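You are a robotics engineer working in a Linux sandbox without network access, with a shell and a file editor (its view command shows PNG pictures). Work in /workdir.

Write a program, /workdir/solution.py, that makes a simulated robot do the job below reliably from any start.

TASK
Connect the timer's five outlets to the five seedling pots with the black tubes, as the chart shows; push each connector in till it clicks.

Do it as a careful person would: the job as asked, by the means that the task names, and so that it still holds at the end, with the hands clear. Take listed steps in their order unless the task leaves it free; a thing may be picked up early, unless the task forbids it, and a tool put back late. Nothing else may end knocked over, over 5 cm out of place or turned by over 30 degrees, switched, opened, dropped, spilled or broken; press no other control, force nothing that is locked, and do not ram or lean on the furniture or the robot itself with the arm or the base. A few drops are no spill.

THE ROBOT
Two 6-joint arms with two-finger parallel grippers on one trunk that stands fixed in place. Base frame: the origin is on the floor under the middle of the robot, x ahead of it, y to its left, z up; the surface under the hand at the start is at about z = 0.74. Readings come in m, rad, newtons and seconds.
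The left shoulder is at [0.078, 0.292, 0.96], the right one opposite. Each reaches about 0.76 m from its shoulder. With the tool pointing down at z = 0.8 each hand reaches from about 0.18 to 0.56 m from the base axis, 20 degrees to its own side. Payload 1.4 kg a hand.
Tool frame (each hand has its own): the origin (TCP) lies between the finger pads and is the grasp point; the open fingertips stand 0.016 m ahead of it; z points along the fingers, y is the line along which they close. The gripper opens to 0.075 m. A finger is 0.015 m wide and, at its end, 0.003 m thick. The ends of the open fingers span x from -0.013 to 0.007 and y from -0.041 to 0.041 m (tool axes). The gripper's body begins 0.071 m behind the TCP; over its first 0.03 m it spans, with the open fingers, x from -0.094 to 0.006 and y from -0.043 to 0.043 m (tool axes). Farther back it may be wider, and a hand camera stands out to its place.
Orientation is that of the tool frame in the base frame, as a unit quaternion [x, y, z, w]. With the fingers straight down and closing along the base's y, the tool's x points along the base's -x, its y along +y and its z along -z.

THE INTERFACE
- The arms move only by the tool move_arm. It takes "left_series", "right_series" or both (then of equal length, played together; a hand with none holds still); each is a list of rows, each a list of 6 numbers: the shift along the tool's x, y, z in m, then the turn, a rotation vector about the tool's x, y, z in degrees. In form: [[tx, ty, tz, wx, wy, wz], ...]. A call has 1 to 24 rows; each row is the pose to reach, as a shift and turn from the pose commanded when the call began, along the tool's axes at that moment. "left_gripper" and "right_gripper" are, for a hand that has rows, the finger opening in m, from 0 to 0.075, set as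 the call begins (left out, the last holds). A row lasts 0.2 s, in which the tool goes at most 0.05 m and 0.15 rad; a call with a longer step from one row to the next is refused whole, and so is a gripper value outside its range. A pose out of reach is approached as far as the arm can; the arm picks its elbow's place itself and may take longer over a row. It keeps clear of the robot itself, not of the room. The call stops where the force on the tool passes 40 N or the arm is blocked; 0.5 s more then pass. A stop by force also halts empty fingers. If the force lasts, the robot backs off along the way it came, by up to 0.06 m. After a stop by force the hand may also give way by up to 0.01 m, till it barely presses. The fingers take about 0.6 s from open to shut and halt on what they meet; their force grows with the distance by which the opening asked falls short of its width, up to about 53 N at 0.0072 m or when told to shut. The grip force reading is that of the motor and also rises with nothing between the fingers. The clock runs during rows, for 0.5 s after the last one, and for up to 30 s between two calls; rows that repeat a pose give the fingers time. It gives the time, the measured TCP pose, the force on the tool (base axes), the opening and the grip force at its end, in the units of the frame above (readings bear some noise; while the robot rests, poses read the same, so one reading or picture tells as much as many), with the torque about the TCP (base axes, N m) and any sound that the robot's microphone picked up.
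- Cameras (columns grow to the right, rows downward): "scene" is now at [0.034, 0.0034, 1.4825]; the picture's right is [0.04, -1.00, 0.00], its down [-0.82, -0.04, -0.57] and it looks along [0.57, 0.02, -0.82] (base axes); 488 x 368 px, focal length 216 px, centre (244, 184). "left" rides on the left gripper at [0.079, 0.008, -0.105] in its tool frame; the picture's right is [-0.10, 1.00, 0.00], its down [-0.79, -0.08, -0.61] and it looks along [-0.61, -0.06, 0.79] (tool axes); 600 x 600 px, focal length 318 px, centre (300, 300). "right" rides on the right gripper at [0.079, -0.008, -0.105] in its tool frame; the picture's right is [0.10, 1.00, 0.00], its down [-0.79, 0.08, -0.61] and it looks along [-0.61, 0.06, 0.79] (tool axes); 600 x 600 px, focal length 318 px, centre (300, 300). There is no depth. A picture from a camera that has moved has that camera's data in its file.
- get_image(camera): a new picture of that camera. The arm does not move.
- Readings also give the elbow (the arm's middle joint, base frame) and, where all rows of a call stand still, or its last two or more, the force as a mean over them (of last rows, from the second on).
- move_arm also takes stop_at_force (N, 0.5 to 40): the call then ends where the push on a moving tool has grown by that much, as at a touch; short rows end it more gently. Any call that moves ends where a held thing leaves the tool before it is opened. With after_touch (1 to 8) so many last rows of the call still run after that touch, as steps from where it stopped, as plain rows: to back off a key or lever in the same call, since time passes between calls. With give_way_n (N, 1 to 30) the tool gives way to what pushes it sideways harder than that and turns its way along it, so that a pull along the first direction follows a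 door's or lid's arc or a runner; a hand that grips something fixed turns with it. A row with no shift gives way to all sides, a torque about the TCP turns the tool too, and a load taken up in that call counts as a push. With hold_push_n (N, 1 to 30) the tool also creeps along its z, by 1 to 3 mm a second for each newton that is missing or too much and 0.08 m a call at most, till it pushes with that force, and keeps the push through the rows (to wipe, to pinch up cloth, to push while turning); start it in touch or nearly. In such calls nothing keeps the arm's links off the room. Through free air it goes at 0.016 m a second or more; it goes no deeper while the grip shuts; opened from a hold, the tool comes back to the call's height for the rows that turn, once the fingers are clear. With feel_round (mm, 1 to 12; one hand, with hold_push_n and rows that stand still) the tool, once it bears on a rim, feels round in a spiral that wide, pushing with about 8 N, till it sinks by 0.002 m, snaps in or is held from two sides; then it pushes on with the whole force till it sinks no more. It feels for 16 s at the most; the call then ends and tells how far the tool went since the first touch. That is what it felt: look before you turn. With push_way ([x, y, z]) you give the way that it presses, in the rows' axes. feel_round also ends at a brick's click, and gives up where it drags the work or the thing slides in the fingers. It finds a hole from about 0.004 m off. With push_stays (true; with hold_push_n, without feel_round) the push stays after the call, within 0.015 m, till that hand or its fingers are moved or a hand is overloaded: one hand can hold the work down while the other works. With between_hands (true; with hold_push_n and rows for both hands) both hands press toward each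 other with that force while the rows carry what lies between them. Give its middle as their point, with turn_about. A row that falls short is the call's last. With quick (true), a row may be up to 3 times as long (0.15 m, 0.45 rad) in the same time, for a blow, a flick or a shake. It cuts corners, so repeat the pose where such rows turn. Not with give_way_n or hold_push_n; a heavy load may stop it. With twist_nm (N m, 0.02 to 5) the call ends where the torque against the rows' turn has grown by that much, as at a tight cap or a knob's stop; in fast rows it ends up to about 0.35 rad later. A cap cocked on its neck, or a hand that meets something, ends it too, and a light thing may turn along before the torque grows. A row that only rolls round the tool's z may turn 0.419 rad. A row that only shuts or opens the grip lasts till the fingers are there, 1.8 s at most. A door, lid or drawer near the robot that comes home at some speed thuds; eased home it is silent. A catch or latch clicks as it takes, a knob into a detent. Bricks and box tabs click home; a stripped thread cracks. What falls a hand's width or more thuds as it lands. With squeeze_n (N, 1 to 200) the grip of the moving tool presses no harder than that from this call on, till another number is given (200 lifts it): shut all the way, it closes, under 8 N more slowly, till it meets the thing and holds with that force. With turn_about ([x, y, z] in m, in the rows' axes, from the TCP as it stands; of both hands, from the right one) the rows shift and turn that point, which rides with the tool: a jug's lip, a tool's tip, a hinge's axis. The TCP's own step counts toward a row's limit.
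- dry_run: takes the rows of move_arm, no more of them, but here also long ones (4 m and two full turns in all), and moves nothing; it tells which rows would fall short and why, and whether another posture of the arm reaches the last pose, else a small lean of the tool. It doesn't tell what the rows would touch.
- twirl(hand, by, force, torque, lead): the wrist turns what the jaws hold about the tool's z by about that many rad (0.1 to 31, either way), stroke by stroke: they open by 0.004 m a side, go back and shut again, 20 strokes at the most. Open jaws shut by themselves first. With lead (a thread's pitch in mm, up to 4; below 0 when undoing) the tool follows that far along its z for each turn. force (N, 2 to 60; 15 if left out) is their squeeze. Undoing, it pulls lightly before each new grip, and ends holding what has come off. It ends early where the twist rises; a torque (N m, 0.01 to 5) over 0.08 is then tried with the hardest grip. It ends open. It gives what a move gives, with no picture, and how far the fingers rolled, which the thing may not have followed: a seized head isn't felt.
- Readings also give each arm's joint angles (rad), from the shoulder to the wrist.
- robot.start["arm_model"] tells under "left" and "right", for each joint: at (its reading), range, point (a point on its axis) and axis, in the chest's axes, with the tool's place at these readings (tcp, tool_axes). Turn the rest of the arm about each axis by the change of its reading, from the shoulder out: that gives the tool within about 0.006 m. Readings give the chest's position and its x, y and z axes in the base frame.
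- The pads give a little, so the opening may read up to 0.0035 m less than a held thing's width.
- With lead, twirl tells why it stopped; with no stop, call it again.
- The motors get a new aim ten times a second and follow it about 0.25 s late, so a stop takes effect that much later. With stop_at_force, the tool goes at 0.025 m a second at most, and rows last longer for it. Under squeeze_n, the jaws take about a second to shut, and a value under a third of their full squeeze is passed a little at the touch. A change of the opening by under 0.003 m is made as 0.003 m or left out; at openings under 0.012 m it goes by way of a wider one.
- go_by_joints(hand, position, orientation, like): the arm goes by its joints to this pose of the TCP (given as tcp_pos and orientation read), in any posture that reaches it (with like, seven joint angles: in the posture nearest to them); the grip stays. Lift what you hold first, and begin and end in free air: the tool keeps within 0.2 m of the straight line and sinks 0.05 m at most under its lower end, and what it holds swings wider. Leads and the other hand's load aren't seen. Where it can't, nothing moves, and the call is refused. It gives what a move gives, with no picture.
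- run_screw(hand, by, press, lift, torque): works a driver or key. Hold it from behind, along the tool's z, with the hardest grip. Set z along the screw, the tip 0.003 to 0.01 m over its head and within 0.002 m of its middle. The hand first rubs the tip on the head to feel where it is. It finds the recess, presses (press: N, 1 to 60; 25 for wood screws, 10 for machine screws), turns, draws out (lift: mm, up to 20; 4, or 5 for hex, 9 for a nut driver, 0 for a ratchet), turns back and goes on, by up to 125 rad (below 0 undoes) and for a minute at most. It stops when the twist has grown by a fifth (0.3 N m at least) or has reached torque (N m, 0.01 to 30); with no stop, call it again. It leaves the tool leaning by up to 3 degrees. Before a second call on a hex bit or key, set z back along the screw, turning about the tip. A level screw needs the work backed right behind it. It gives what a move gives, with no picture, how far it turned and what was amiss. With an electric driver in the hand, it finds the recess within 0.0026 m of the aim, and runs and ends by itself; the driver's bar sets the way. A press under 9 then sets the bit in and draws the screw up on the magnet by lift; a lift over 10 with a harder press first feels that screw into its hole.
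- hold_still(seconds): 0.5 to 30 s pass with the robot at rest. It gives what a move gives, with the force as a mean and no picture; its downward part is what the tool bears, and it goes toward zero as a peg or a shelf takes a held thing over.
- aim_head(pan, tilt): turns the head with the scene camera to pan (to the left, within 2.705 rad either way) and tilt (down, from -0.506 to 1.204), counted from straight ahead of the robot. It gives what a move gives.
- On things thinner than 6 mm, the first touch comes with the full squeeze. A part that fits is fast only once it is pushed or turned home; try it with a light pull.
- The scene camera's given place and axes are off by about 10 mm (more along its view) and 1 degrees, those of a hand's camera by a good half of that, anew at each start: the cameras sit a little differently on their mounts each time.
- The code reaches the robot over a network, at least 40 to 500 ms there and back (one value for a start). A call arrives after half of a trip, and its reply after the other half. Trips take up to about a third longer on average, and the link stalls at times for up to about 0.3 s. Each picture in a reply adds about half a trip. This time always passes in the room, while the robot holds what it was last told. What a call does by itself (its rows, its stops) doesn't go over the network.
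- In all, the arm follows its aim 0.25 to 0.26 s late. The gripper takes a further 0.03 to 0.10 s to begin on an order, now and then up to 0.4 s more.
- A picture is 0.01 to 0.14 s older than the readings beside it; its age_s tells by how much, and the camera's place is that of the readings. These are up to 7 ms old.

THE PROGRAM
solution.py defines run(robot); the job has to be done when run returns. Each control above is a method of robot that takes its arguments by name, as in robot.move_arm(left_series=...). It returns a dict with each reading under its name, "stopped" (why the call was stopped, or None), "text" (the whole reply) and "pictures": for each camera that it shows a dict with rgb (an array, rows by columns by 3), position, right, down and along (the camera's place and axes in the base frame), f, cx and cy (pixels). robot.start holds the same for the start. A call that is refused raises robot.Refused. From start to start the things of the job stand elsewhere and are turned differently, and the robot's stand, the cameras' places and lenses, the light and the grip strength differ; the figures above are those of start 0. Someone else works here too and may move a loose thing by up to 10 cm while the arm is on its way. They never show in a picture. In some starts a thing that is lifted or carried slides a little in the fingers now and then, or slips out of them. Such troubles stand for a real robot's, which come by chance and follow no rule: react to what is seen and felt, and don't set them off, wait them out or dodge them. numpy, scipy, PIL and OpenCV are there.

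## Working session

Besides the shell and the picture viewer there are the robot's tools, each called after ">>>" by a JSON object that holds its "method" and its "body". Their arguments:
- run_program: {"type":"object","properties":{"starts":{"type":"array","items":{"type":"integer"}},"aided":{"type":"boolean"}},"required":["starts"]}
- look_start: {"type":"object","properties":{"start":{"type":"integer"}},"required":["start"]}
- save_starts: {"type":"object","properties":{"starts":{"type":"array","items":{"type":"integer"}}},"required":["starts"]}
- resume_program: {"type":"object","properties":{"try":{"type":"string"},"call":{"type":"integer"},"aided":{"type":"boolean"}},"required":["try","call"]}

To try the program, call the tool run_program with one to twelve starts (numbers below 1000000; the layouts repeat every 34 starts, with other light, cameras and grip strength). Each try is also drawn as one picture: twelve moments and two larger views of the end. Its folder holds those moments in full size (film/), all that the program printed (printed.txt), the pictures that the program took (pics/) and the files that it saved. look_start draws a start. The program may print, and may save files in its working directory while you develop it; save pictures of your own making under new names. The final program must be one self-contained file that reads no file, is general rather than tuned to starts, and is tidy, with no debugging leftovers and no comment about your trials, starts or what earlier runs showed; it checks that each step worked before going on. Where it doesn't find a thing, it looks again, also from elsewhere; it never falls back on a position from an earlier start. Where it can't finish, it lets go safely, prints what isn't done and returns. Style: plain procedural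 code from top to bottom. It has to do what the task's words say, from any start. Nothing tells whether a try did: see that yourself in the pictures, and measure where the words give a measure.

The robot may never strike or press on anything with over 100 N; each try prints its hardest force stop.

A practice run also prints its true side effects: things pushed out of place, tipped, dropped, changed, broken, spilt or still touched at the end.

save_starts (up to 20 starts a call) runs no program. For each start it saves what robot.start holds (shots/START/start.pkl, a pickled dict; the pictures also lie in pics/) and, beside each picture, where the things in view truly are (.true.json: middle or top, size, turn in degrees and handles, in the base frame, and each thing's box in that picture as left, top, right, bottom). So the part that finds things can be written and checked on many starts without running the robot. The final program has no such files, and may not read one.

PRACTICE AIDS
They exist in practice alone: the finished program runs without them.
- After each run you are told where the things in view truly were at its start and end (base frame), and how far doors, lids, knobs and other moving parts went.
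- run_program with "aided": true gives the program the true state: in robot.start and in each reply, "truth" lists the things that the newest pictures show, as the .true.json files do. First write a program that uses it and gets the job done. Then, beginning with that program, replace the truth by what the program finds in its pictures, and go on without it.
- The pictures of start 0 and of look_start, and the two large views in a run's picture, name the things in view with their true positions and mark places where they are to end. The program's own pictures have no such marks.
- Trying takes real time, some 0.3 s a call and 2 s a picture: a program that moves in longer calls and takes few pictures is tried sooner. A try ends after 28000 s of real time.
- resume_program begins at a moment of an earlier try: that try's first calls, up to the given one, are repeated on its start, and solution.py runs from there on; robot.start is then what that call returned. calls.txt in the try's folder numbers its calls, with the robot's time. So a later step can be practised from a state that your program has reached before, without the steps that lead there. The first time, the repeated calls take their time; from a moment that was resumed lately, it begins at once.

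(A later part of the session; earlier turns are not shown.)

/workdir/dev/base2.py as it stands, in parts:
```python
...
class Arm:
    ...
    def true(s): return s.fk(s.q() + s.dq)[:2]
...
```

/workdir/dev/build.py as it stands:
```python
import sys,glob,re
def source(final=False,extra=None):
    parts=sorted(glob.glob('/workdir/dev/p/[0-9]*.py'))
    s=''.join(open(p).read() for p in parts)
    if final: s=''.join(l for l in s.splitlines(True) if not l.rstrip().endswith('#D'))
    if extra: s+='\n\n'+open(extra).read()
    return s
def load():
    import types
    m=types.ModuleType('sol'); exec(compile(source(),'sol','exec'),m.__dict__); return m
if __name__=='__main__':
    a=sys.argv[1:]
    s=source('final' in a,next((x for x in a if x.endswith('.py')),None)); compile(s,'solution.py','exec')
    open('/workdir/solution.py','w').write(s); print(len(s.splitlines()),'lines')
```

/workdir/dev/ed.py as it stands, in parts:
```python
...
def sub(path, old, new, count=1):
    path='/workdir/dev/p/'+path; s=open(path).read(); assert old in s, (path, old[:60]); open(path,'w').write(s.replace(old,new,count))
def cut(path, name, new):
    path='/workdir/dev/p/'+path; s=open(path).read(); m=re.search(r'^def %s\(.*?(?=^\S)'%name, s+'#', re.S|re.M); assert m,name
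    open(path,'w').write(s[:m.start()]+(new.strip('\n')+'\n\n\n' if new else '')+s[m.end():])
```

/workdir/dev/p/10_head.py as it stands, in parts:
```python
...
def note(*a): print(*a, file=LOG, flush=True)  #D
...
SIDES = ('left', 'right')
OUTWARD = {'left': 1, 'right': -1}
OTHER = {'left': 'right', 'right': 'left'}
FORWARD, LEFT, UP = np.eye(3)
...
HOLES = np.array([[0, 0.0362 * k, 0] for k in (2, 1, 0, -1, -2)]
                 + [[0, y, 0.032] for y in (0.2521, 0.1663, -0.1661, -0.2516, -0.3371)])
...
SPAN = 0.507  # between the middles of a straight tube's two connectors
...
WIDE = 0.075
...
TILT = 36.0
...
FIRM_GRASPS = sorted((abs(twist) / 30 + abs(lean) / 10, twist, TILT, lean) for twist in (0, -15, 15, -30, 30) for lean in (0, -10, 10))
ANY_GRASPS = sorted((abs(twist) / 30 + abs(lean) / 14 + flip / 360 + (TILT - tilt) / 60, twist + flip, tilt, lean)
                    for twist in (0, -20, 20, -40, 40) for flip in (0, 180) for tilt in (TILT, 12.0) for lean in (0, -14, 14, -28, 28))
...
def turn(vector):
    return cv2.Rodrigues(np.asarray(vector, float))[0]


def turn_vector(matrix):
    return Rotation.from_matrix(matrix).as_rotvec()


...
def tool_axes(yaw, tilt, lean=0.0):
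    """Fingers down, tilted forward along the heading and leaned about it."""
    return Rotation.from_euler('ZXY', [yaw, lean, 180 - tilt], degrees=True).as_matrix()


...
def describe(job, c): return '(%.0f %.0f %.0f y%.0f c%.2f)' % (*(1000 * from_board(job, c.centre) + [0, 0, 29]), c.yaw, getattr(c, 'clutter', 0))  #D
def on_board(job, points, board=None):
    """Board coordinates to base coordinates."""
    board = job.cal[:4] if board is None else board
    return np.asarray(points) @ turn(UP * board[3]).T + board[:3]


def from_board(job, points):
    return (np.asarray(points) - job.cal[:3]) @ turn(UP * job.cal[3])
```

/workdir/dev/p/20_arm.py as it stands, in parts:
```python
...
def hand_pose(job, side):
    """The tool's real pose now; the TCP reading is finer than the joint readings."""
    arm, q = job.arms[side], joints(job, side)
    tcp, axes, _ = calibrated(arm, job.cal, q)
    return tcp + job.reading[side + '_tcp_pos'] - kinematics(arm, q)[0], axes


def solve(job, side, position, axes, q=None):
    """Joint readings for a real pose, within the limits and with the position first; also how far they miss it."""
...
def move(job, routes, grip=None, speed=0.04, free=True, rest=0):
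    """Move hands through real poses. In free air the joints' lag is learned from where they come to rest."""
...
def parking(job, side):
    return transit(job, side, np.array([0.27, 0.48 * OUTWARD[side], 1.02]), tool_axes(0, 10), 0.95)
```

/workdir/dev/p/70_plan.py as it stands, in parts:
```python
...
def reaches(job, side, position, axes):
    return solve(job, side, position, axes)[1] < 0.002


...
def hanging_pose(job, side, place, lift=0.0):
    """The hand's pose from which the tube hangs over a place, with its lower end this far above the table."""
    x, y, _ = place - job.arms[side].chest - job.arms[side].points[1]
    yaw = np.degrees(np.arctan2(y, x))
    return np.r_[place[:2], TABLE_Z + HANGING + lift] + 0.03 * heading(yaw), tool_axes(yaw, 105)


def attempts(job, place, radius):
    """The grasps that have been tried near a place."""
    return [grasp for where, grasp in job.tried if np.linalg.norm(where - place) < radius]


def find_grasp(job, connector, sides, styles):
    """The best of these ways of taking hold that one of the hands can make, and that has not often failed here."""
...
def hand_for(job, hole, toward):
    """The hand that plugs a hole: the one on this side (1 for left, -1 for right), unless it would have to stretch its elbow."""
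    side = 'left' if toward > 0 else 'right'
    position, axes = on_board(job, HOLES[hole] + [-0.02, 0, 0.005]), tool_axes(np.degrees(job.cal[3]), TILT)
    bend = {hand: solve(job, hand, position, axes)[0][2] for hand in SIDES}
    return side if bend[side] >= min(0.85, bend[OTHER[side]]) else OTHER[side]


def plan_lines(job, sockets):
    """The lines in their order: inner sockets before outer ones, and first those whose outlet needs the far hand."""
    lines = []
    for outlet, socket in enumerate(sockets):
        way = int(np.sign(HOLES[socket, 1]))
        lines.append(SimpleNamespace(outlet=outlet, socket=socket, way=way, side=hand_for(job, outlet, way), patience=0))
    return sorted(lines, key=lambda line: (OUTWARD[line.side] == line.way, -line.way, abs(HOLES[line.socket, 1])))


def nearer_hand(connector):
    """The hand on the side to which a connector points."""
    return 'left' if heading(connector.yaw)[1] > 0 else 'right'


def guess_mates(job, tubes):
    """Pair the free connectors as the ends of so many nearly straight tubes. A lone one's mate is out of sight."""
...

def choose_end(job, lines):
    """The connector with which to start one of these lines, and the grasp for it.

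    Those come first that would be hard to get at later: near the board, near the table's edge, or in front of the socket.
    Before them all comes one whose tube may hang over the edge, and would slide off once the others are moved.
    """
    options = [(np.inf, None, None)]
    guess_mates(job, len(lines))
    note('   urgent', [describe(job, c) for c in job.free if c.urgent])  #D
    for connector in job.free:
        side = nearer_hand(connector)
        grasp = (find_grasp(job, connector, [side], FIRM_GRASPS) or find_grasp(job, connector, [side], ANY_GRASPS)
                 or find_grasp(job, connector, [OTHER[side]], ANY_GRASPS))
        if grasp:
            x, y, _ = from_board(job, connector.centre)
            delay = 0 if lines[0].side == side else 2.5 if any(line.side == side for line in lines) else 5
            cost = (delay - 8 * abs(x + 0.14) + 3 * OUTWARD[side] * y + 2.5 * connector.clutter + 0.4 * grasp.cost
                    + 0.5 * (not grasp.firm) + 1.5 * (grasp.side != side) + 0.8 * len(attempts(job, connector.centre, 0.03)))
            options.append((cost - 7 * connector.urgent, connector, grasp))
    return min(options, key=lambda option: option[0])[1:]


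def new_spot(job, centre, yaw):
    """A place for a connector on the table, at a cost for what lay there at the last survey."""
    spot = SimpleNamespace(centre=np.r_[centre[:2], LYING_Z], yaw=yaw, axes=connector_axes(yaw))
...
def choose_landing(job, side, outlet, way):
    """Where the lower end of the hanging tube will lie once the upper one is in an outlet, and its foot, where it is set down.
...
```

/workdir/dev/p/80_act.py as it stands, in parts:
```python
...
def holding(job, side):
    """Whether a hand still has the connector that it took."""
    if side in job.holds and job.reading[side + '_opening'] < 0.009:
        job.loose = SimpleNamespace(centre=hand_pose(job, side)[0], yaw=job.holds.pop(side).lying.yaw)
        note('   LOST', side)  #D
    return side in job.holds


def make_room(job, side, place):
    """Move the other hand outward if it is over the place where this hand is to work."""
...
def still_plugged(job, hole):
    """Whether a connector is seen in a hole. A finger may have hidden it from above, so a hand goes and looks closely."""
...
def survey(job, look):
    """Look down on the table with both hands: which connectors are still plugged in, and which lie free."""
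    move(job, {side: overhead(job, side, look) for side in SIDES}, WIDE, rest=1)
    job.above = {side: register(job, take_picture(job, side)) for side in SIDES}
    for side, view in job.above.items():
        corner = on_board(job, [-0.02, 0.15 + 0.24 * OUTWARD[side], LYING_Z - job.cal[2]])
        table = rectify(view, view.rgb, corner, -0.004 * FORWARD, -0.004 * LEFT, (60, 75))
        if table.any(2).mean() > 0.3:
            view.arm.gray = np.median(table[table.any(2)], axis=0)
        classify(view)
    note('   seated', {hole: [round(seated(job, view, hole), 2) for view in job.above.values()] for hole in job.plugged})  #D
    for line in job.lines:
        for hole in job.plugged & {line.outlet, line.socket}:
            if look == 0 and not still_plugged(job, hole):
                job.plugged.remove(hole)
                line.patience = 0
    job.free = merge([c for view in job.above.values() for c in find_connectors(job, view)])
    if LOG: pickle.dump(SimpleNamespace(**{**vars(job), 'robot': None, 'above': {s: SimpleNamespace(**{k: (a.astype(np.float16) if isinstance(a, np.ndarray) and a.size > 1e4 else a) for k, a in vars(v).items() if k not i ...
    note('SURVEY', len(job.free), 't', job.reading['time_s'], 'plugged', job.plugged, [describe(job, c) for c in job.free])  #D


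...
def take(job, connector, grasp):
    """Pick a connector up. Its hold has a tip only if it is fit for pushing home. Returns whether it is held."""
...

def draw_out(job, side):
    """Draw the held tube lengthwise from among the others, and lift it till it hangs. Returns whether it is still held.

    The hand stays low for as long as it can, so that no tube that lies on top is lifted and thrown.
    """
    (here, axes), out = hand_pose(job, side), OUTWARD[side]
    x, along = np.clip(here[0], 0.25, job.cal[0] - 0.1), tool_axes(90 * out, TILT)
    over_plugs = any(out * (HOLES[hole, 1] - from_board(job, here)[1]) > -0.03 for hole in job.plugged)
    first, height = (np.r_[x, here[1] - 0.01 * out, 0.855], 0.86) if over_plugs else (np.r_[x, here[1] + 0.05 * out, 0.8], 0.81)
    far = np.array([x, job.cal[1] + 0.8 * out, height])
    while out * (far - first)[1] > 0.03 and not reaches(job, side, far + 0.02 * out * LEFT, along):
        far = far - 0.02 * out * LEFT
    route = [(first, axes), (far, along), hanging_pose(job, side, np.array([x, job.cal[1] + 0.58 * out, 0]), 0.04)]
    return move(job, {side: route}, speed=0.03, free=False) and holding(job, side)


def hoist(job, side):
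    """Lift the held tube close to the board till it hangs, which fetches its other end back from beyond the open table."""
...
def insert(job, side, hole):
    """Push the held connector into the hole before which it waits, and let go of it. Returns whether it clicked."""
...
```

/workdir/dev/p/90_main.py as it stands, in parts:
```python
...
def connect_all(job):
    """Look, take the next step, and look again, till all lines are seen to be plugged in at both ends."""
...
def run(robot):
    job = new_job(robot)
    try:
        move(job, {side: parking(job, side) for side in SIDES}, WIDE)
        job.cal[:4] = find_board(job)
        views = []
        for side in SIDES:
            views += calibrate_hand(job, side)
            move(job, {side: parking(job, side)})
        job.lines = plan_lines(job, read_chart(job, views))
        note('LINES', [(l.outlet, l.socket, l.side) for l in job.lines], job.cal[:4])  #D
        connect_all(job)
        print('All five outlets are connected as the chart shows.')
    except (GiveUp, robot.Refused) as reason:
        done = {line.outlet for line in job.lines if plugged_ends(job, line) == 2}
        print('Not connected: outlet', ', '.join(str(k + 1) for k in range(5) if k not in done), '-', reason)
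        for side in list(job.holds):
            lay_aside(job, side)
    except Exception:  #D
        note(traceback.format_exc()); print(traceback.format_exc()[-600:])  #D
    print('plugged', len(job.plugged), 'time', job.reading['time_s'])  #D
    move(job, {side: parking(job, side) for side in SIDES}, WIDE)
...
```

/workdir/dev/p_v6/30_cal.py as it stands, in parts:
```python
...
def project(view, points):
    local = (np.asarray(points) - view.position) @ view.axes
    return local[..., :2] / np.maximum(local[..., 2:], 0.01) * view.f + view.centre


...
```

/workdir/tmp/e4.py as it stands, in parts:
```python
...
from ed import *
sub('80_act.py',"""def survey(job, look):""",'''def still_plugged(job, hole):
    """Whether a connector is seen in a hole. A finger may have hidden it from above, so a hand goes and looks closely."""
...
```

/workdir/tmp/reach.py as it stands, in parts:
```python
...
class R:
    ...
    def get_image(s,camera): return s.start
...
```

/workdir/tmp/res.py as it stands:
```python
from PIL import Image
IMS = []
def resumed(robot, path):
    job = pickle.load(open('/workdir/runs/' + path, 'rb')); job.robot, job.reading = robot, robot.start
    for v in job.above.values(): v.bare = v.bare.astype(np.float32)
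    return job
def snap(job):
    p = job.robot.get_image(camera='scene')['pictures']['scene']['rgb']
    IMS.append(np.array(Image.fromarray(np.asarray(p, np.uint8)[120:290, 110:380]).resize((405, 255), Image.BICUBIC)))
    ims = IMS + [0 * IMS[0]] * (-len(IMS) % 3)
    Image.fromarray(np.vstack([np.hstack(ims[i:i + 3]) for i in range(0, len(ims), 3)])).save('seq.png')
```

View /workdir/tmp/a.png

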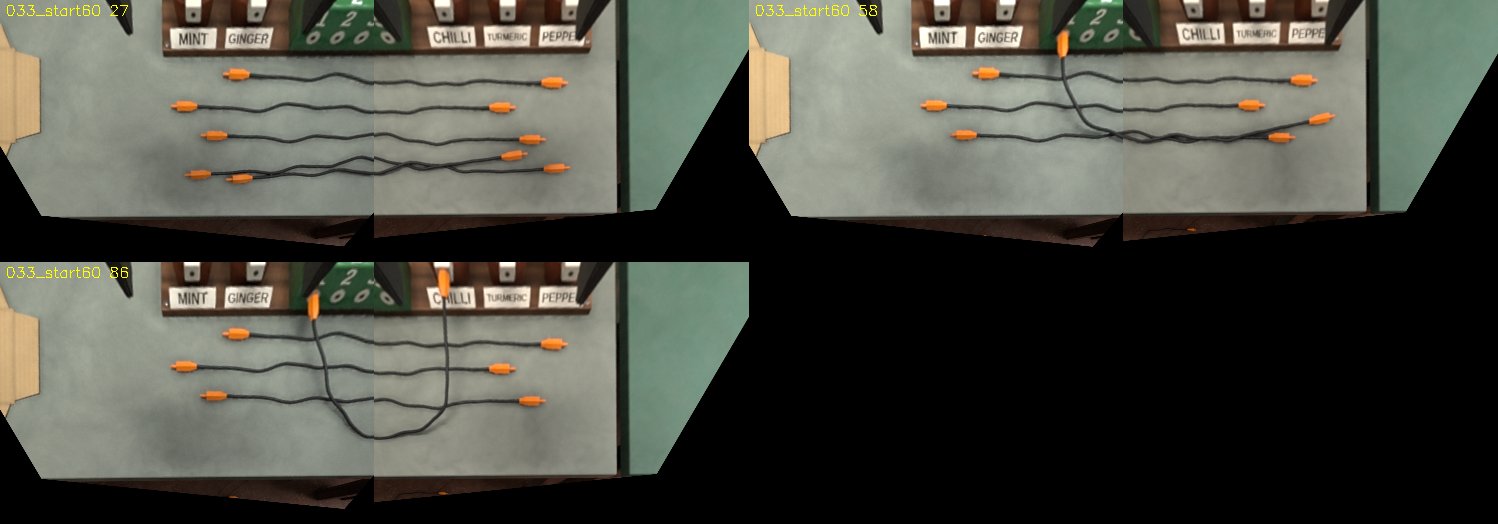

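```bash
cd /workdir && cp -r dev/p dev/p_v7 && cat tmp/res.py - > tmp/x_t.py <<'EOF'
def snap2(job):
    p = job.robot.get_image(camera='scene')['pictures']['scene']['rgb']
    IMS.append(np.array(Image.fromarray(np.asarray(p, np.uint8)[60:330, 0:400]).resize((480, 324), Image.BICUBIC)))
    ims = IMS + [0 * IMS[0]] * (-len(IMS) % 3)
    Image.fromarray(np.vstack([np.hstack(ims[i:i + 3]) for i in range(0, len(ims), 3)])).save('seq.png')
def run(robot):
    job = resumed(robot, '033_start60/job0028.pkl')
    job.above = {s: v for s, v in job.above.items()}
    connector, grasp = choose_end(job, job.lines)
    take(job, connector, grasp)
    side = grasp.side
    snap2(job)
    (here, axes), out = hand_pose(job, side), OUTWARD[side]
    x, along = np.clip(here[0], 0.25, job.cal[0] - 0.1), tool_axes(90 * out, TILT)
    first, height = (np.r_[x, here[1] + 0.05 * out, 0.8], 0.81)
    far = np.array([x, job.cal[1] + 0.8 * out, height])
    while out * (far - first)[1] > 0.03 and not reaches(job, side, far + 0.02 * out * LEFT, along):
        far = far - 0.02 * out * LEFT
    top = hanging_pose(job, side, np.array([x, job.cal[1] + 0.58 * out, 0]), 0.04)
    print(x, far, top[0])
    move(job, {side: [(first, axes), ((first + far) / 2, along)]}, speed=0.03, free=False); snap2(job)
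    move(job, {side: [(far, along)]}, speed=0.03, free=False); snap2(job)
    move(job, {side: [((far + top[0]) / 2, turn(0.5 * turn_vector(top[1] @ along.T)) @ along)]}, speed=0.03, free=False); snap2(job)
    move(job, {side: [top]}, speed=0.03, free=False); snap2(job)
    spot = choose_landing(job, side, 0, -1)
    goal = hanging_pose(job, side, spot.foot, 0.08)
    make_room(job, side, spot.foot)
    for k in (0.25, 0.5, 0.75, 1):
        p = top[0] + k * (goal[0] - top[0])
        move(job, {side: [hanging_pose(job, side, p, 0.08)]}, speed=0.03, free=False); snap2(job)
    print(job.heard)
EOF
python3 dev/build.py tmp/x_t.py
```

```text
1421 lines
```

>>> {"method": "resume_program", "body": {"try": "033_start60", "call": 28, "aided": true}}

```text
start 60: the program ran to its end; ended at 90 s after 28 calls; force stops 0; side effects: drip tube2 a is still touched; picture: runs/034_start60/film.png
truly, at the start (base frame, m): drip tube middle [0.316, -0.036, 0.744]; tube connector middle [0.305, 0.218, 0.746], turned 4.0 degrees; tube connector middle [0.318, -0.289, 0.746], turned -177.0 degrees; drip tube middle [0.325, 0.032, 0.744]; tube connector middle [0.312, 0.285, 0.746], turned 3.0 degrees; tube connector middle [0.339, -0.22, 0.747], turned -172.0 degrees; drip tube middle [0.37, 0.004, 0.743]; tube connector middle [0.375, 0.258, 0.746], turned -1.0 degrees; tube connector middle [0.365, -0.25, 0.746], turned 179.0 degrees; drip tube middle [0.42, 0.052, 0.743]; tube connector middle [0.423, 0.306, 0.746], turned -1.0 degrees; tube connector middle [0.417, -0.202, 0.746], turned 179.0 degrees; drip tube middle [0.465, -0.033, 0.743]; tube connector middle [0.474, 0.221, 0.746], turned -2.0 degrees; tube connector middle [0.456, -0.286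, 0.746], turned 178.0 degrees
truly, at the end (base frame, m): drip tube middle [0.323, 0.47, 0.743]; tube connector middle [0.243, 0.707, 0.746], turned 27.0 degrees; drip tube middle [0.383, -0.316, 1.053]; tube connector middle [0.395, -0.303, 1.306], turned -148.0 degrees; tube connector middle [0.374, -0.36, 0.803], turned 32.0 degrees; drip tube middle [0.37, 0.004, 0.743]; tube connector middle [0.375, 0.258, 0.746], turned -1.0 degrees; tube connector middle [0.365, -0.25, 0.746], turned 179.0 degrees; drip tube middle [0.42, 0.052, 0.743]; tube connector middle [0.423, 0.306, 0.746], turned -1.0 degrees; tube connector middle [0.417, -0.202, 0.746], turned 179.0 degrees; drip tube middle [0.465, -0.033, 0.743]; tube connector middle [0.456, -0.286, 0.746], turned 178.0 degrees
truly, parts that move: brown sampler box lid flap turns from 90 (shut) to 0 (open) degrees: 0 at the start, 0 to 0 on the way, 0 at the end; brown sampler box right lid wing turns from 90 (shut) to 0 (open) degrees: 0 at the start, 0 to 0 on the way, 0 at the end; brown sampler box right side turns from 90 (shut) to 0 (open) degrees: 0 at the start, 0 to 0 on the way, 0 at the end; brown sampler box right back ear turns from 90 (shut) to 0 (open) degrees: 0 at the start, 0 to 0 on the way, 0 at the end
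0.3184362084984855 [0.3184 0.8412 0.81  ] [0.3361 0.6454 1.295 ]
```

View /workdir/runs/034_start60/seq.png

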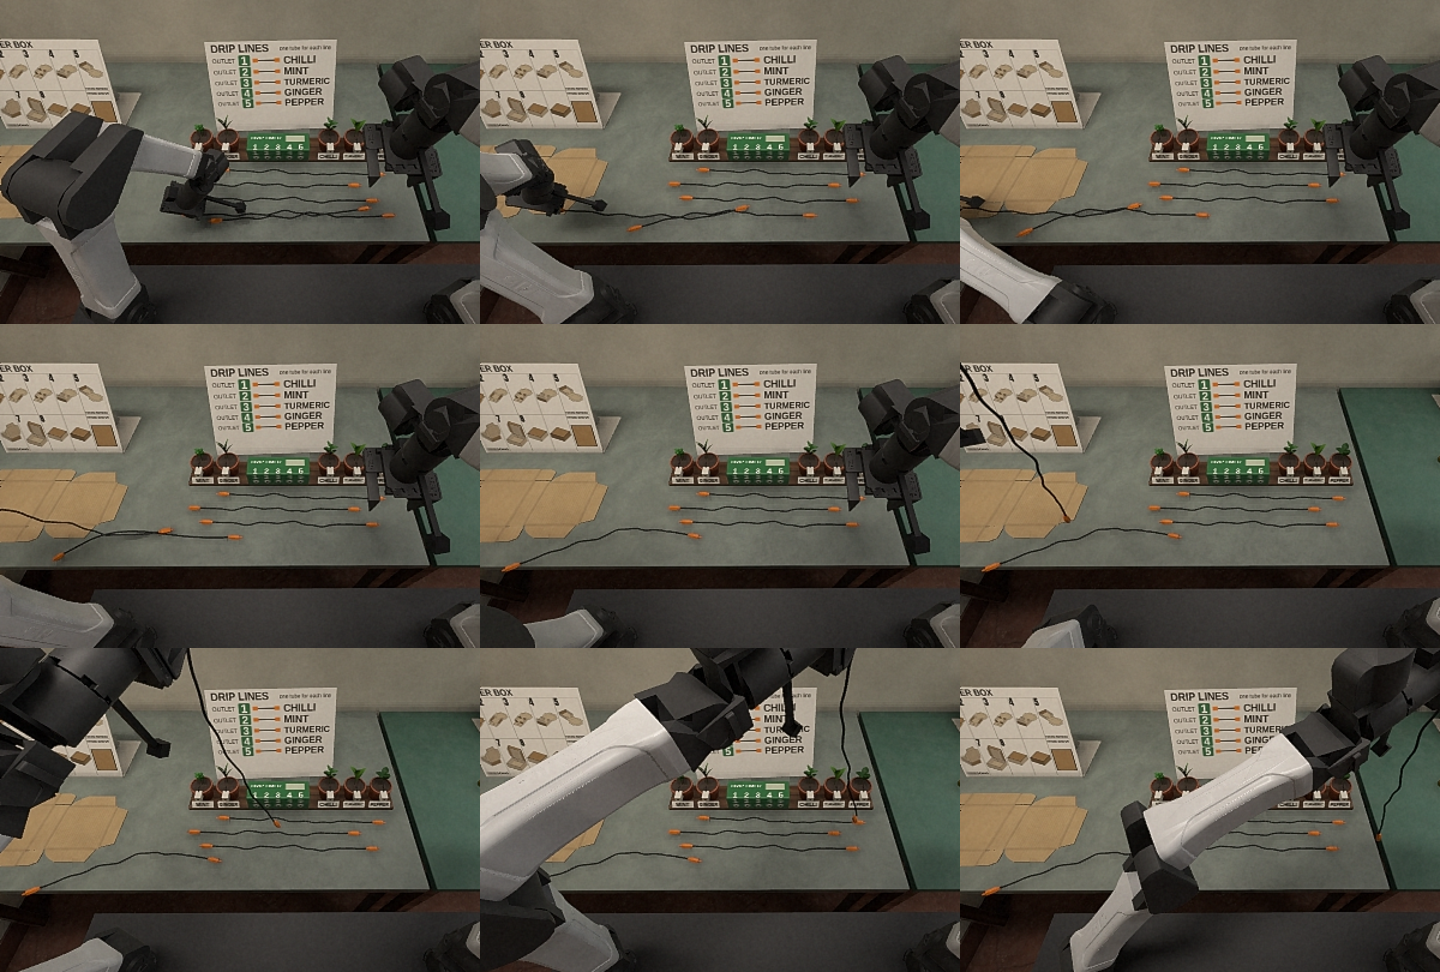

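```bash
cd /workdir && python3 dev/build.py; python3 - <<'EOF'
import glob,re,json,collections
rows=[]
for f in sorted(glob.glob('runs/0[23][0-9]_start*/log.txt')):
    if f<'runs/025': continue
    L=open(f).read().split('\n')
    for i,l in enumerate(L):
        if l.startswith('PICK'):
            c=float(re.search(r'c([\d.]+)\)',l).group(1)); h=None; g=None; ev=[]
            for m in L[i+1:]:
                if m.startswith('SURVEY'): break
                if m.startswith('   hover') and 'None' not in m: h=float(re.search(r'c([\d.]+)\)',m).group(1))
                if m.startswith('   grip'): g=m.split()[1]
                if 'pop' in m or 'thud' in m: ev.append(m[-30:])
                if m.startswith('INSERT'): ev.append('IN')
                if 'lay down' in m: ev.append('lay')
            rows.append((h if h is not None else -1,c,f[5:16],g,ev))
print(len(rows))
for r in sorted(rows,key=lambda r:-max(r[0],r[1]))[:32]: print(r)
EOF
python3 - <<'EOF'
import json,glob
import numpy as np
seen={}
for f in glob.glob('/workdir/shots/*/pics/*.true.json')[:400]:
    d=json.load(open(f))
    items=d if isinstance(d,list) else d.get('things',d)
    if f.endswith('scene.true.json'):
        names={}
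        for t in items:
            names.setdefault(t.get('name'),[]).append(t)
        if not seen: print(list(names)); print(items[0])
        seen[f]=names
print(len(seen))
EOF
```

```text
1377 lines
401
(0.96, 1.06, '027_start4/', '0.0123', ['IN'])
(1.02, 0.2, '032_start48', None, [])
(1.02, 0.19, '032_start48', None, [])
(0.76, 0.99, '031_start11', '0.0125', ['IN'])
(0.96, 0.96, '033_start59', '0.0111', ['lay'])
(0.72, 0.92, '031_start9/', '0.0125', ['IN'])
(0.89, 0.19, '032_start48', None, [])
(0.76, 0.87, '027_start4/', '0.0123', ['IN'])
(0.65, 0.82, '025_start1/', '0.0125', ['IN'])
(0.62, 0.78, '031_start33', '0.0123', ['IN'])
(0.76, 0.62, '032_start52', '0.0', [])
(0.6, 0.73, '027_start7/', '0.0109', ['lay'])
(0.28, 0.72, '032_start48', '0.0111', ['IN', 'lay'])
(0.5, 0.67, '025_start27', '0.0109', ['IN'])
(0.52, 0.67, '032_start48', '0.0119', ['lay'])
(0.61, 0.64, '031_start19', '0.0124', ['IN'])
(0.21, 0.64, '032_start52', '0.0', [])
(0.63, 0.18, '032_start51', None, [])
(0.4, 0.63, '032_start52', '0.0', [])
(0.16, 0.63, '032_start52', '0.0', [])
(0.4, 0.62, '032_start52', '0.0', [])
(0.61, 0.37, '025_start33', '0.0125', ['IN'])
(0.61, 0.1, '031_start19', '0.0', [])
(0.41, 0.6, '031_start11', '0.0125', ['IN'])
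(0.22, 0.59, '025_start33', '0.0225', ['lay'])
(0.13, 0.57, '032_start52', '0.0', [])
(0.56, 0.16, '032_start51', None, [])
(0.55, 0.3, '032_start51', None, [])
(0.55, 0.36, '032_start51', None, [])
(0.47, 0.54, '025_start33', '0.0067', [])
(0.53, 0.33, '032_start51', None, [])
(0.3, 0.52, '025_start22', '0.0', [])
['drip tube', 'tube connector']
{'name': 'drip tube', 'centre': [0.271, 0.004, 0.743], 'corners': [[0.269, -0.23, 0.746], [0.269, -0.23, 0.746], [0.274, 0.238, 0.746], [0.274, 0.238, 0.746]], 'top_z': 0.746, 'box': [171, 221, 314, 227]}
36
```

```bash
cd /workdir && cat dev/ed.py && python3 - <<'EOF'
import sys; sys.path.insert(0,'dev')
from ed import sub, cut
sub('40_see','''    spot = SimpleNamespace(centre=on_board(job, HOLES[hole] + [-0.013, 0, 0.002]), axes=turn(UP * job.cal[3]))
''','''    spot = SimpleNamespace(centre=on_board(job, HOLES[hole] + [-0.013, 0, 0.002]), axes=turn(UP * job.cal[3]))
    if np.abs(project(view, spot.centre) - view.centre).max() > 285:
        return 0.0
''')
EOF
grep -n "line.side\|lines\[0\]" dev/p/*.py
```

```text
import re
def sub(path, old, new, count=1):
    path='/workdir/dev/p/'+path; s=open(path).read(); assert old in s, (path, old[:60]); open(path,'w').write(s.replace(old,new,count))
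def cut(path, name, new):
    path='/workdir/dev/p/'+path; s=open(path).read(); m=re.search(r'^def %s\(.*?(?=^\S)'%name, s+'#', re.S|re.M); assert m,name
    open(path,'w').write(s[:m.start()]+(new.strip('\n')+'\n\n\n' if new else '')+s[m.end():])
dev/p/70_plan.py:71:    return sorted(lines, key=lambda line: (OUTWARD[line.side] == line.way, -line.way, abs(HOLES[line.socket, 1])))
dev/p/70_plan.py:111:            delay = 0 if lines[0].side == side else 2.5 if any(line.side == side for line in lines) else 5
dev/p/90_main.py:5:    line = next((line for line in lines if line.side == side), None)Traceback (most recent call last):
  File "<stdin>", line 3, in <module>
  File "/workdir/dev/ed.py", line 3, in sub
    path='/workdir/dev/p/'+path; s=open(path).read(); assert old in s, (path, old[:60]); open(path,'w').write(s.replace(old,new,count))
                                   ~~~~^^^^^^
FileNotFoundError: [Errno 2] No such file or directory: '/workdir/dev/p/40_see'
```

```bash
cd /workdir && python3 - <<'EOF'
import sys; sys.path.insert(0,'dev')
from ed import sub, cut
sub('40_see.py','''    spot = SimpleNamespace(centre=on_board(job, HOLES[hole] + [-0.013, 0, 0.002]), axes=turn(UP * job.cal[3]))
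''','''    spot = SimpleNamespace(centre=on_board(job, HOLES[hole] + [-0.013, 0, 0.002]), axes=turn(UP * job.cal[3]))
    if np.abs(project(view, spot.centre) - view.centre).max() > 285:
        return 0.0
''')
sub('80_act.py','if look == 0 and not still_plugged(job, hole):','if not still_plugged(job, hole):')
sub('70_plan.py','''        way = int(np.sign(HOLES[socket, 1]))
        lines.append(SimpleNamespace(outlet=outlet, socket=socket, way=way, side=hand_for(job, outlet, way), patience=0))
''','''        way = int(np.sign(HOLES[socket, 1]))
        side, other = hand_for(job, outlet, way), hand_for(job, outlet, -way)
        foot = on_board(job, HOLES[outlet] + [-0.13, 0.38 * way, 0])
        hands = {side, other} if reaches(job, other, *hanging_pose(job, other, foot, 0.03)) else {side}
        lines.append(SimpleNamespace(outlet=outlet, socket=socket, way=way, side=side, hands=hands, patience=0))
''')
cut('70_plan.py','choose_end','''
def choose_end(job, lines):
    """The connector with which to start one of these lines, and the grasp for it.

    Those come first that would be hard to get at later: near the board or near the table's edge. Each hand's last tube is
    to end outside the plugged ones. A tube that may hang over the edge comes before all: it would slide off when disturbed.
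    """
    options = [(np.inf, None, None)]
    guess_mates(job, len(lines))
    note('   urgent', [describe(job, c) for c in job.free if c.urgent])  #D
    for connector in job.free:
        side = nearer_hand(connector)
        grasp = (find_grasp(job, connector, [side], FIRM_GRASPS) or find_grasp(job, connector, [side], ANY_GRASPS)
                 or find_grasp(job, connector, [OTHER[side]], ANY_GRASPS))
        if grasp:
            x, y, _ = from_board(job, connector.centre)
            delay = 0 if lines[0].side == side else 2.5 if any(side in line.hands for line in lines) else 5
            outward = (OUTWARD[side] * y - SPAN / 2) * (3 if all(line.side == side for line in lines) else -3)
            crowding = np.interp(connector.clutter, [0, 0.2, 0.3, 1], [0, 0.5, 6, 7.5])
            cost = (delay + outward + crowding - 8 * abs(x + 0.14) + 0.4 * grasp.cost + 0.5 * (not grasp.firm)
                    + 1.5 * (grasp.side != side) + 0.8 * len(attempts(job, connector.centre, 0.03)))
            options.append((cost - 12 * connector.urgent, connector, grasp))
    return min(options, key=lambda option: option[0])[1:]
''')
sub('90_main.py','line = next((line for line in lines if line.side == side), None)','line = next((line for line in lines if side in line.hands), None)')
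sub('90_main.py',"[(l.outlet, l.socket, l.side) for l in job.lines]","[(l.outlet, l.socket, l.side[0], len(l.hands)) for l in job.lines]")
cut('80_act.py','draw_out','''
def draw_out(job, side):
    """Draw the held tube lengthwise from among the others, and lift it till it hangs. Returns whether it is still held.

    The hand stays low for as long as it can, so that no tube that lies on top is lifted and thrown. It bears away from
    the table's edge, since a tube that is twisted round the held one comes along.
    """
    (here, axes), out = hand_pose(job, side), OUTWARD[side]
    x, along = np.clip(here[0] + 0.02, 0.25, job.cal[0] - 0.1), tool_axes(90 * out, TILT)
    over_plugs = any(out * (HOLES[hole, 1] - from_board(job, here)[1]) > -0.03 for hole in job.plugged)
    first, height = (np.r_[x, here[1] - 0.01 * out, 0.855], 0.86) if over_plugs else (np.r_[x, here[1] + 0.05 * out, 0.8], 0.81)
    far = np.array([job.cal[0] - 0.04, job.cal[1] + 0.8 * out, height])
    while out * (far - first)[1] > 0.03 and not reaches(job, side, far + 0.02 * out * LEFT, along):
        far = far + 0.02 * (first - far) / np.linalg.norm(first - far)
    route = [(first, axes), (far, along), hanging_pose(job, side, job.cal[:3] + [-0.09, 0.58 * out, 0], 0.04)]
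    return move(job, {side: route}, speed=0.03, free=False) and holding(job, side)
''')
EOF
cat > tmp/x_reach.py <<'EOF'
import sys,pickle,numpy as np
sys.path.insert(0,'/workdir')
import importlib, solution as S
S.note=lambda *a:None
job=pickle.load(open('/workdir/runs/033_start60/job0028.pkl','rb'))
for bx in (0.42,0.49,0.56):
  for by in (-0.08,0.03,0.14):
    job.cal[0],job.cal[1]=bx,by
    out_=[]
    for side in S.SIDES:
        out=S.OUTWARD[side]; along=S.tool_axes(90*out,S.TILT)
        first=np.array([bx-0.15,by+0.3*out,0.8]); far=np.array([bx-0.04,by+0.8*out,0.81])
        while out*(far-first)[1]>0.03 and not S.reaches(job,side,far+0.02*out*S.LEFT,along): far=far+0.02*(first-far)/np.linalg.norm(first-far)
        h=S.solve(job,side,*S.hanging_pose(job,side,job.cal[:3]+[-0.09,0.58*out,0],0.04))[1]
        out_.append(((far-job.cal[:3])[:2].round(2),round(h,3)))
    print(bx,by,out_,[(l.outlet,l.side[0],len(l.hands)) for l in S.plan_lines(job,[7,5,8,6,9])])
EOF
python3 dev/build.py; python3 tmp/x_reach.py
```

```text
1385 lines
0.42 -0.08 [(array([-0.04,  0.8 ]), np.float64(0.0)), (array([-0.05, -0.74]), np.float64(0.0))] [(3, 'l', 2), (1, 'l', 1), (0, 'r', 1), (2, 'r', 1), (4, 'r', 1)]
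0.42 0.03 [(array([-0.04,  0.78]), np.float64(0.0)), (array([-0.04, -0.8 ]), np.float64(0.0))] [(3, 'l', 1), (1, 'l', 1), (0, 'r', 2), (2, 'r', 1), (4, 'r', 1)]
0.42 0.14 [(array([-0.07,  0.68]), np.float64(0.0)), (array([-0.04, -0.8 ]), np.float64(0.0))] [(0, 'l', 1), (3, 'l', 1), (1, 'l', 1), (2, 'r', 2), (4, 'r', 1)]
0.49 -0.08 [(array([-0.04,  0.8 ]), np.float64(0.0)), (array([-0.07, -0.68]), np.float64(0.0))] [(3, 'r', 1), (1, 'l', 1), (0, 'r', 1), (2, 'r', 1), (4, 'r', 1)]
0.49 0.03 [(array([-0.05,  0.74]), np.float64(0.0)), (array([-0.04, -0.78]), np.float64(0.0))] [(3, 'l', 1), (1, 'l', 1), (0, 'r', 1), (2, 'r', 1), (4, 'r', 1)]
0.49 0.14 [(array([-0.07,  0.64]), np.float64(0.0)), (array([-0.04, -0.8 ]), np.float64(0.0))] [(0, 'l', 1), (2, 'l', 1), (3, 'l', 1), (1, 'l', 1), (4, 'r', 1)]
0.56 -0.08 [(array([-0.05,  0.76]), np.float64(0.0)), (array([-0.08, -0.62]), np.float64(0.0))] [(3, 'r', 1), (1, 'l', 1), (0, 'r', 1), (2, 'r', 1), (4, 'r', 1)]
0.56 0.03 [(array([-0.07,  0.66]), np.float64(0.0)), (array([-0.06, -0.72]), np.float64(0.0))] [(0, 'l', 1), (3, 'l', 1), (1, 'l', 1), (2, 'r', 1), (4, 'r', 1)]
0.56 0.14 [(array([-0.09,  0.59]), np.float64(0.0)), (array([-0.04, -0.8 ]), np.float64(0.0))] [(0, 'l', 1), (2, 'l', 1), (4, 'l', 1), (3, 'l', 1), (1, 'l', 1)]
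```

```bash
cd /workdir && python3 - <<'EOF'
import sys; sys.path.insert(0,'dev')
from ed import sub, cut
sub('70_plan.py','''        side, other = hand_for(job, outlet, way), hand_for(job, outlet, -way)
        foot = on_board(job, HOLES[outlet] + [-0.13, 0.38 * way, 0])
        hands = {side, other} if reaches(job, other, *hanging_pose(job, other, foot, 0.03)) else {side}
        lines.append(SimpleNamespace(outlet=outlet, socket=socket, way=way, side=side, hands=hands, patience=0))
''','''        lines.append(SimpleNamespace(outlet=outlet, socket=socket, way=way, side=hand_for(job, outlet, way), patience=0))
''')
sub('70_plan.py','any(side in line.hands for line in lines)','any(line.side == side for line in lines)')
sub('90_main.py','line = next((line for line in lines if side in line.hands), None)','line = next((line for line in lines if line.side == side), None)')
sub('90_main.py',"[(l.outlet, l.socket, l.side[0], len(l.hands)) for l in job.lines]","[(l.outlet, l.socket, l.side) for l in job.lines]")
EOF
cat tmp/res.py - > tmp/x_t.py <<'EOF'
def run(robot):
    job = resumed(robot, '033_start58/job0317.pkl')
    try:
        connect_all(job)
    except GiveUp as r: print(r)
    except Exception: print(traceback.format_exc())
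    print(job.plugged, job.reading['time_s'])
    move(job, {side: parking(job, side) for side in SIDES}, WIDE)
EOF
python3 dev/build.py tmp/x_t.py
```

```text
1403 lines
```

>>> {"method": "resume_program", "body": {"try": "033_start58", "call": 317, "aided": true}}

```text
start 58: the program ran to its end; ended at 1213 s after 306 calls; force stops 0; side effects: none; picture: runs/035_start58/film.png
truly, at the start (base frame, m): drip tube middle [0.259, 0.016, 0.744]; tube connector middle [0.239, 0.267, 0.746], turned -1.0 degrees; tube connector middle [0.293, -0.235, 0.746], turned -172.0 degrees; drip tube middle [0.313, 0.186, 0.743]; tube connector middle [0.32, 0.439, 0.746], turned -3.0 degrees; tube connector middle [0.298, -0.067, 0.746], turned 175.0 degrees; drip tube middle [0.267, 0.115, 0.744]; tube connector middle [0.349, 0.354, 0.746], turned 156.0 degrees; tube connector middle [0.211, -0.132, 0.747], turned -9.0 degrees; drip tube middle [0.405, 0.23, 0.744]; tube connector middle [0.441, 0.479, 0.746], turned 1.0 degrees; tube connector middle [0.364, -0.019, 0.746], turned 178.0 degrees; drip tube middle [0.395, 0.088, 0.743]; tube connector middle [0.39, 0.341, 0.746], turned 0.0 degrees; tube connector middle [0.392, -0.167, 0.746], turned 179.0 degrees; chart middle [0.663, 0.038, 0.873], turned -93.0 degrees
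truly, at the end (base frame, m): drip tube middle [0.323, 0.012, 0.769]; tube connector middle [0.442, -0.11, 0.807], turned 89.0 degrees; tube connector middle [0.44, 0.14, 0.776], turned 91.0 degrees; drip tube middle [0.334, -0.06, 0.773]; tube connector middle [0.44, 0.068, 0.776], turned -90.0 degrees; tube connector middle [0.442, -0.195, 0.808], turned -89.0 degrees; drip tube middle [0.337, 0.235, 0.777]; tube connector middle [0.44, 0.389, 0.808], turned 93.0 degrees; tube connector middle [0.44, 0.176, 0.775], turned 87.0 degrees; drip tube middle [0.318, 0.219, 0.765]; tube connector middle [0.44, 0.104, 0.775], turned -89.0 degrees; tube connector middle [0.442, 0.305, 0.808], turned -90.0 degrees; drip tube middle [0.324, 0.074, 0.761]; tube connector middle [0.44, 0.212, 0.775], turned -91.0 degrees; tube connector middle [0.442, -0.025, 0.807], turned -89.0 degrees; brown sampler box lid flap middle [0.395, 0.663, 0.741], turned to -0.0 degrees (shut 90.0, open 0.0)
truly, parts that move: brown sampler box lid flap turns from 90 (shut) to 0 (open) degrees: 0 at the start, 0 to 0 on the way, -0 at the end; brown sampler box lid turns from 90 (shut) to 0 (open) degrees: 0 at the start, 0 to 0 on the way, -0 at the end; brown sampler box right side turns from 90 (shut) to 0 (open) degrees: 0 at the start, 0 to 0 on the way, 0 at the end; brown sampler box right lid wing turns from 90 (shut) to 0 (open) degrees: 0 at the start, 0 to 0 on the way, 0 at the end; brown sampler box left lid wing turns from 90 (shut) to 0 (open) degrees: 0 at the start, 0 to 0 on the way, 0 at the end
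{0, 1, 2, 3, 4, 5, 6, 7, 8, 9} 1208.4
```

```bash
cd /workdir && python3 dev/build.py; python3 dev/sm.py 035_start58
```

```text
1382 lines
== 035_start58
 CLOSE 8 0.19
t616 f4 p6 #322 R(-110 -270 y-24 c0.05) h g12.5 land4 (-140 -372) -372.4 IN4 s...P!
t671 f3 p7 #351 R(-136 -348 y-36 c0.03)[-15 36 0] h g12.5 T500 IN9 s......P!
t728 f2 p8 #382 R(-225 -212 y-138 c0.09)[220 12 0] h g12.5 lay(-149 -247 y-82)
t756 f2 p8 #398 R(-136 86 y-158 c0.15)[200 36 0] h g10.5 lay(-87 -120 y-86)
t786 f2 p8 #414 R(-191 -261 y-104 c0.40)[180 36 0] h g12.5 lay(-82 -277 y-78)
t814 f2 p8 #429 R(-124 -284 y-112 c0.19)[180 36 0] h g12.5 lay(-129 -393 y-90)
t840 f2 p8 #444 R(-134 -394 y-107 c0.27)[30 36 0] h g11.3 UNFIT(-0.7 0.6 5.6 0.65) lay(-133 -476 y-90)
t865 f2 p8 #460 R(-132 -474 y-73 c0.08) h g11.3 land2 (-110 -380) -380.0 False lay(-77 89 y86)
t911 f2 p8 #482 L(-89 -303 y2 c0.06) h g10.9 land2 (-155 -380) -380.0 IN2 UNFIT(-0.6 -4.0 -3.4 0.65) lay(-103 107 y84)
t975 f2 p8 #508 L(-102 102 y65 c0.14) h g12.5 land2 (-155 -380) -380.0 IN2 UNFIT(-0.2 -4.0 -3.4 0.62) lay(-63 142 y80)
t1032 f2 p8 #532 L(-63 135 y46 c0.10) h g12.1 land2 (-110 -380) -380.0 IN2 s...P!
t1102 f1 p9 #565 R(-116 -391 y-49 c0.05) h g10.9 T503 IN8 s.. s............ s....P!
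t1208 f0 p10
```

```bash
cd /workdir && grep -n "held ahead\|PICK\|INSERT" runs/035_start58/log.txt | cut -c1-140 | tail -24
```

```text
141:PICK (-124 -284 -0 y-112 c0.19) right 180 36.0 0 call 429
161:PICK (-134 -394 -0 y-107 c0.27) right 30 36.0 0 call 444
170:   held ahead -0.7 aside 0.6 above 5.6 score 0.65 call 454
181:PICK (-132 -474 -0 y-73 c0.08) right 0 36.0 0 call 460
190:   held ahead -0.5 aside 0.6 above 0.8 score 0.69 call 470
204:PICK (-89 -303 -0 y2 c0.06) left 0 36.0 0 call 482
215:   held ahead -0.6 aside 0.2 above -0.8 score 0.66 call 493
218:INSERT left 2 t 961.2 call 500
222:   held ahead -0.6 aside -4.0 above -3.4 score 0.65 call 502
233:PICK (-102 102 -0 y65 c0.14) left 0 36.0 0 call 508
242:   held ahead -0.2 aside -0.6 above 3.6 score 0.64 call 518
245:INSERT left 2 t 1018.0 call 524
249:   held ahead -0.2 aside -4.0 above -3.4 score 0.62 call 526
260:PICK (-63 135 -0 y46 c0.10) left 0 36.0 0 call 532
269:   held ahead -0.1 aside -0.4 above -0.0 score 0.6 call 542
272:INSERT left 2 t 1074.9 call 548
275:   held ahead -0.1 aside -0.2 above 0.4 score 0.61 call 550
279:   held ahead -0.1 aside -0.2 above 0.6 score 0.63 call 552
294:PICK (-116 -391 -0 y-49 c0.05) right 0 36.0 0 call 565
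303:   held ahead -0.6 aside 0.0 above -1.4 score 0.73 call 575
306:INSERT right 8 t 1126.0 call 578
310:   held ahead -0.6 aside 0.0 above -1.8 score 0.72 call 580
317:   held ahead -0.6 aside 0.0 above -1.4 score 0.74 call 589
334:   held ahead -0.6 aside 0.2 above -1.6 score 0.73 call 608
```

```bash
cd /workdir && sed -n 215,226p runs/035_start58/log.txt | cut -c1-200; python3 dev/vw.py 035_start58 502 526 550 s482 s508 s532
```

```text
   held ahead -0.6 aside 0.2 above -0.8 score 0.66 call 493
LAND left 2 (-155 -380 -0 y-75 c0.00) -380.0 True
   moved right call 497 t 945.8 err [ 1.  -0.4  1. ] surprise [-2.  2. -5. -1. -4. -1.] [-1  1 -1 -1 -1 -1]
INSERT left 2 t 961.2 call 500
   moved left call 501 t 962.9 err [-0.4 -2.3  0.2] surprise [ 9.  2. -2. -1.  6.  2.] [-1 -1  1 -1 -1 -1]
   holes left call 502 [2] of 9 dots
   absorbed 1 points, rms px 0.0 local [ 0.  -0.1  0.  -0.  -0.  -0. ]
   held ahead -0.6 aside -4.0 above -3.4 score 0.65 call 502
   lay down at (-103 107 -0 y84 c0.00)
   moved left call 506 t 975.3 err [-0.4 -1.  -0.5] surprise [ 4. -6.  6. -4.  2.  8.] [-1  1 -1  1 -1 -1]
   moved right call 506 t 975.3 err [ 0.6  0.6 -0.2] surprise [-3.  5. -5.  4. -3.  6.] [ 1  1 -1  1  1  1]
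   holes left call 507 [2] of 7 dots
```

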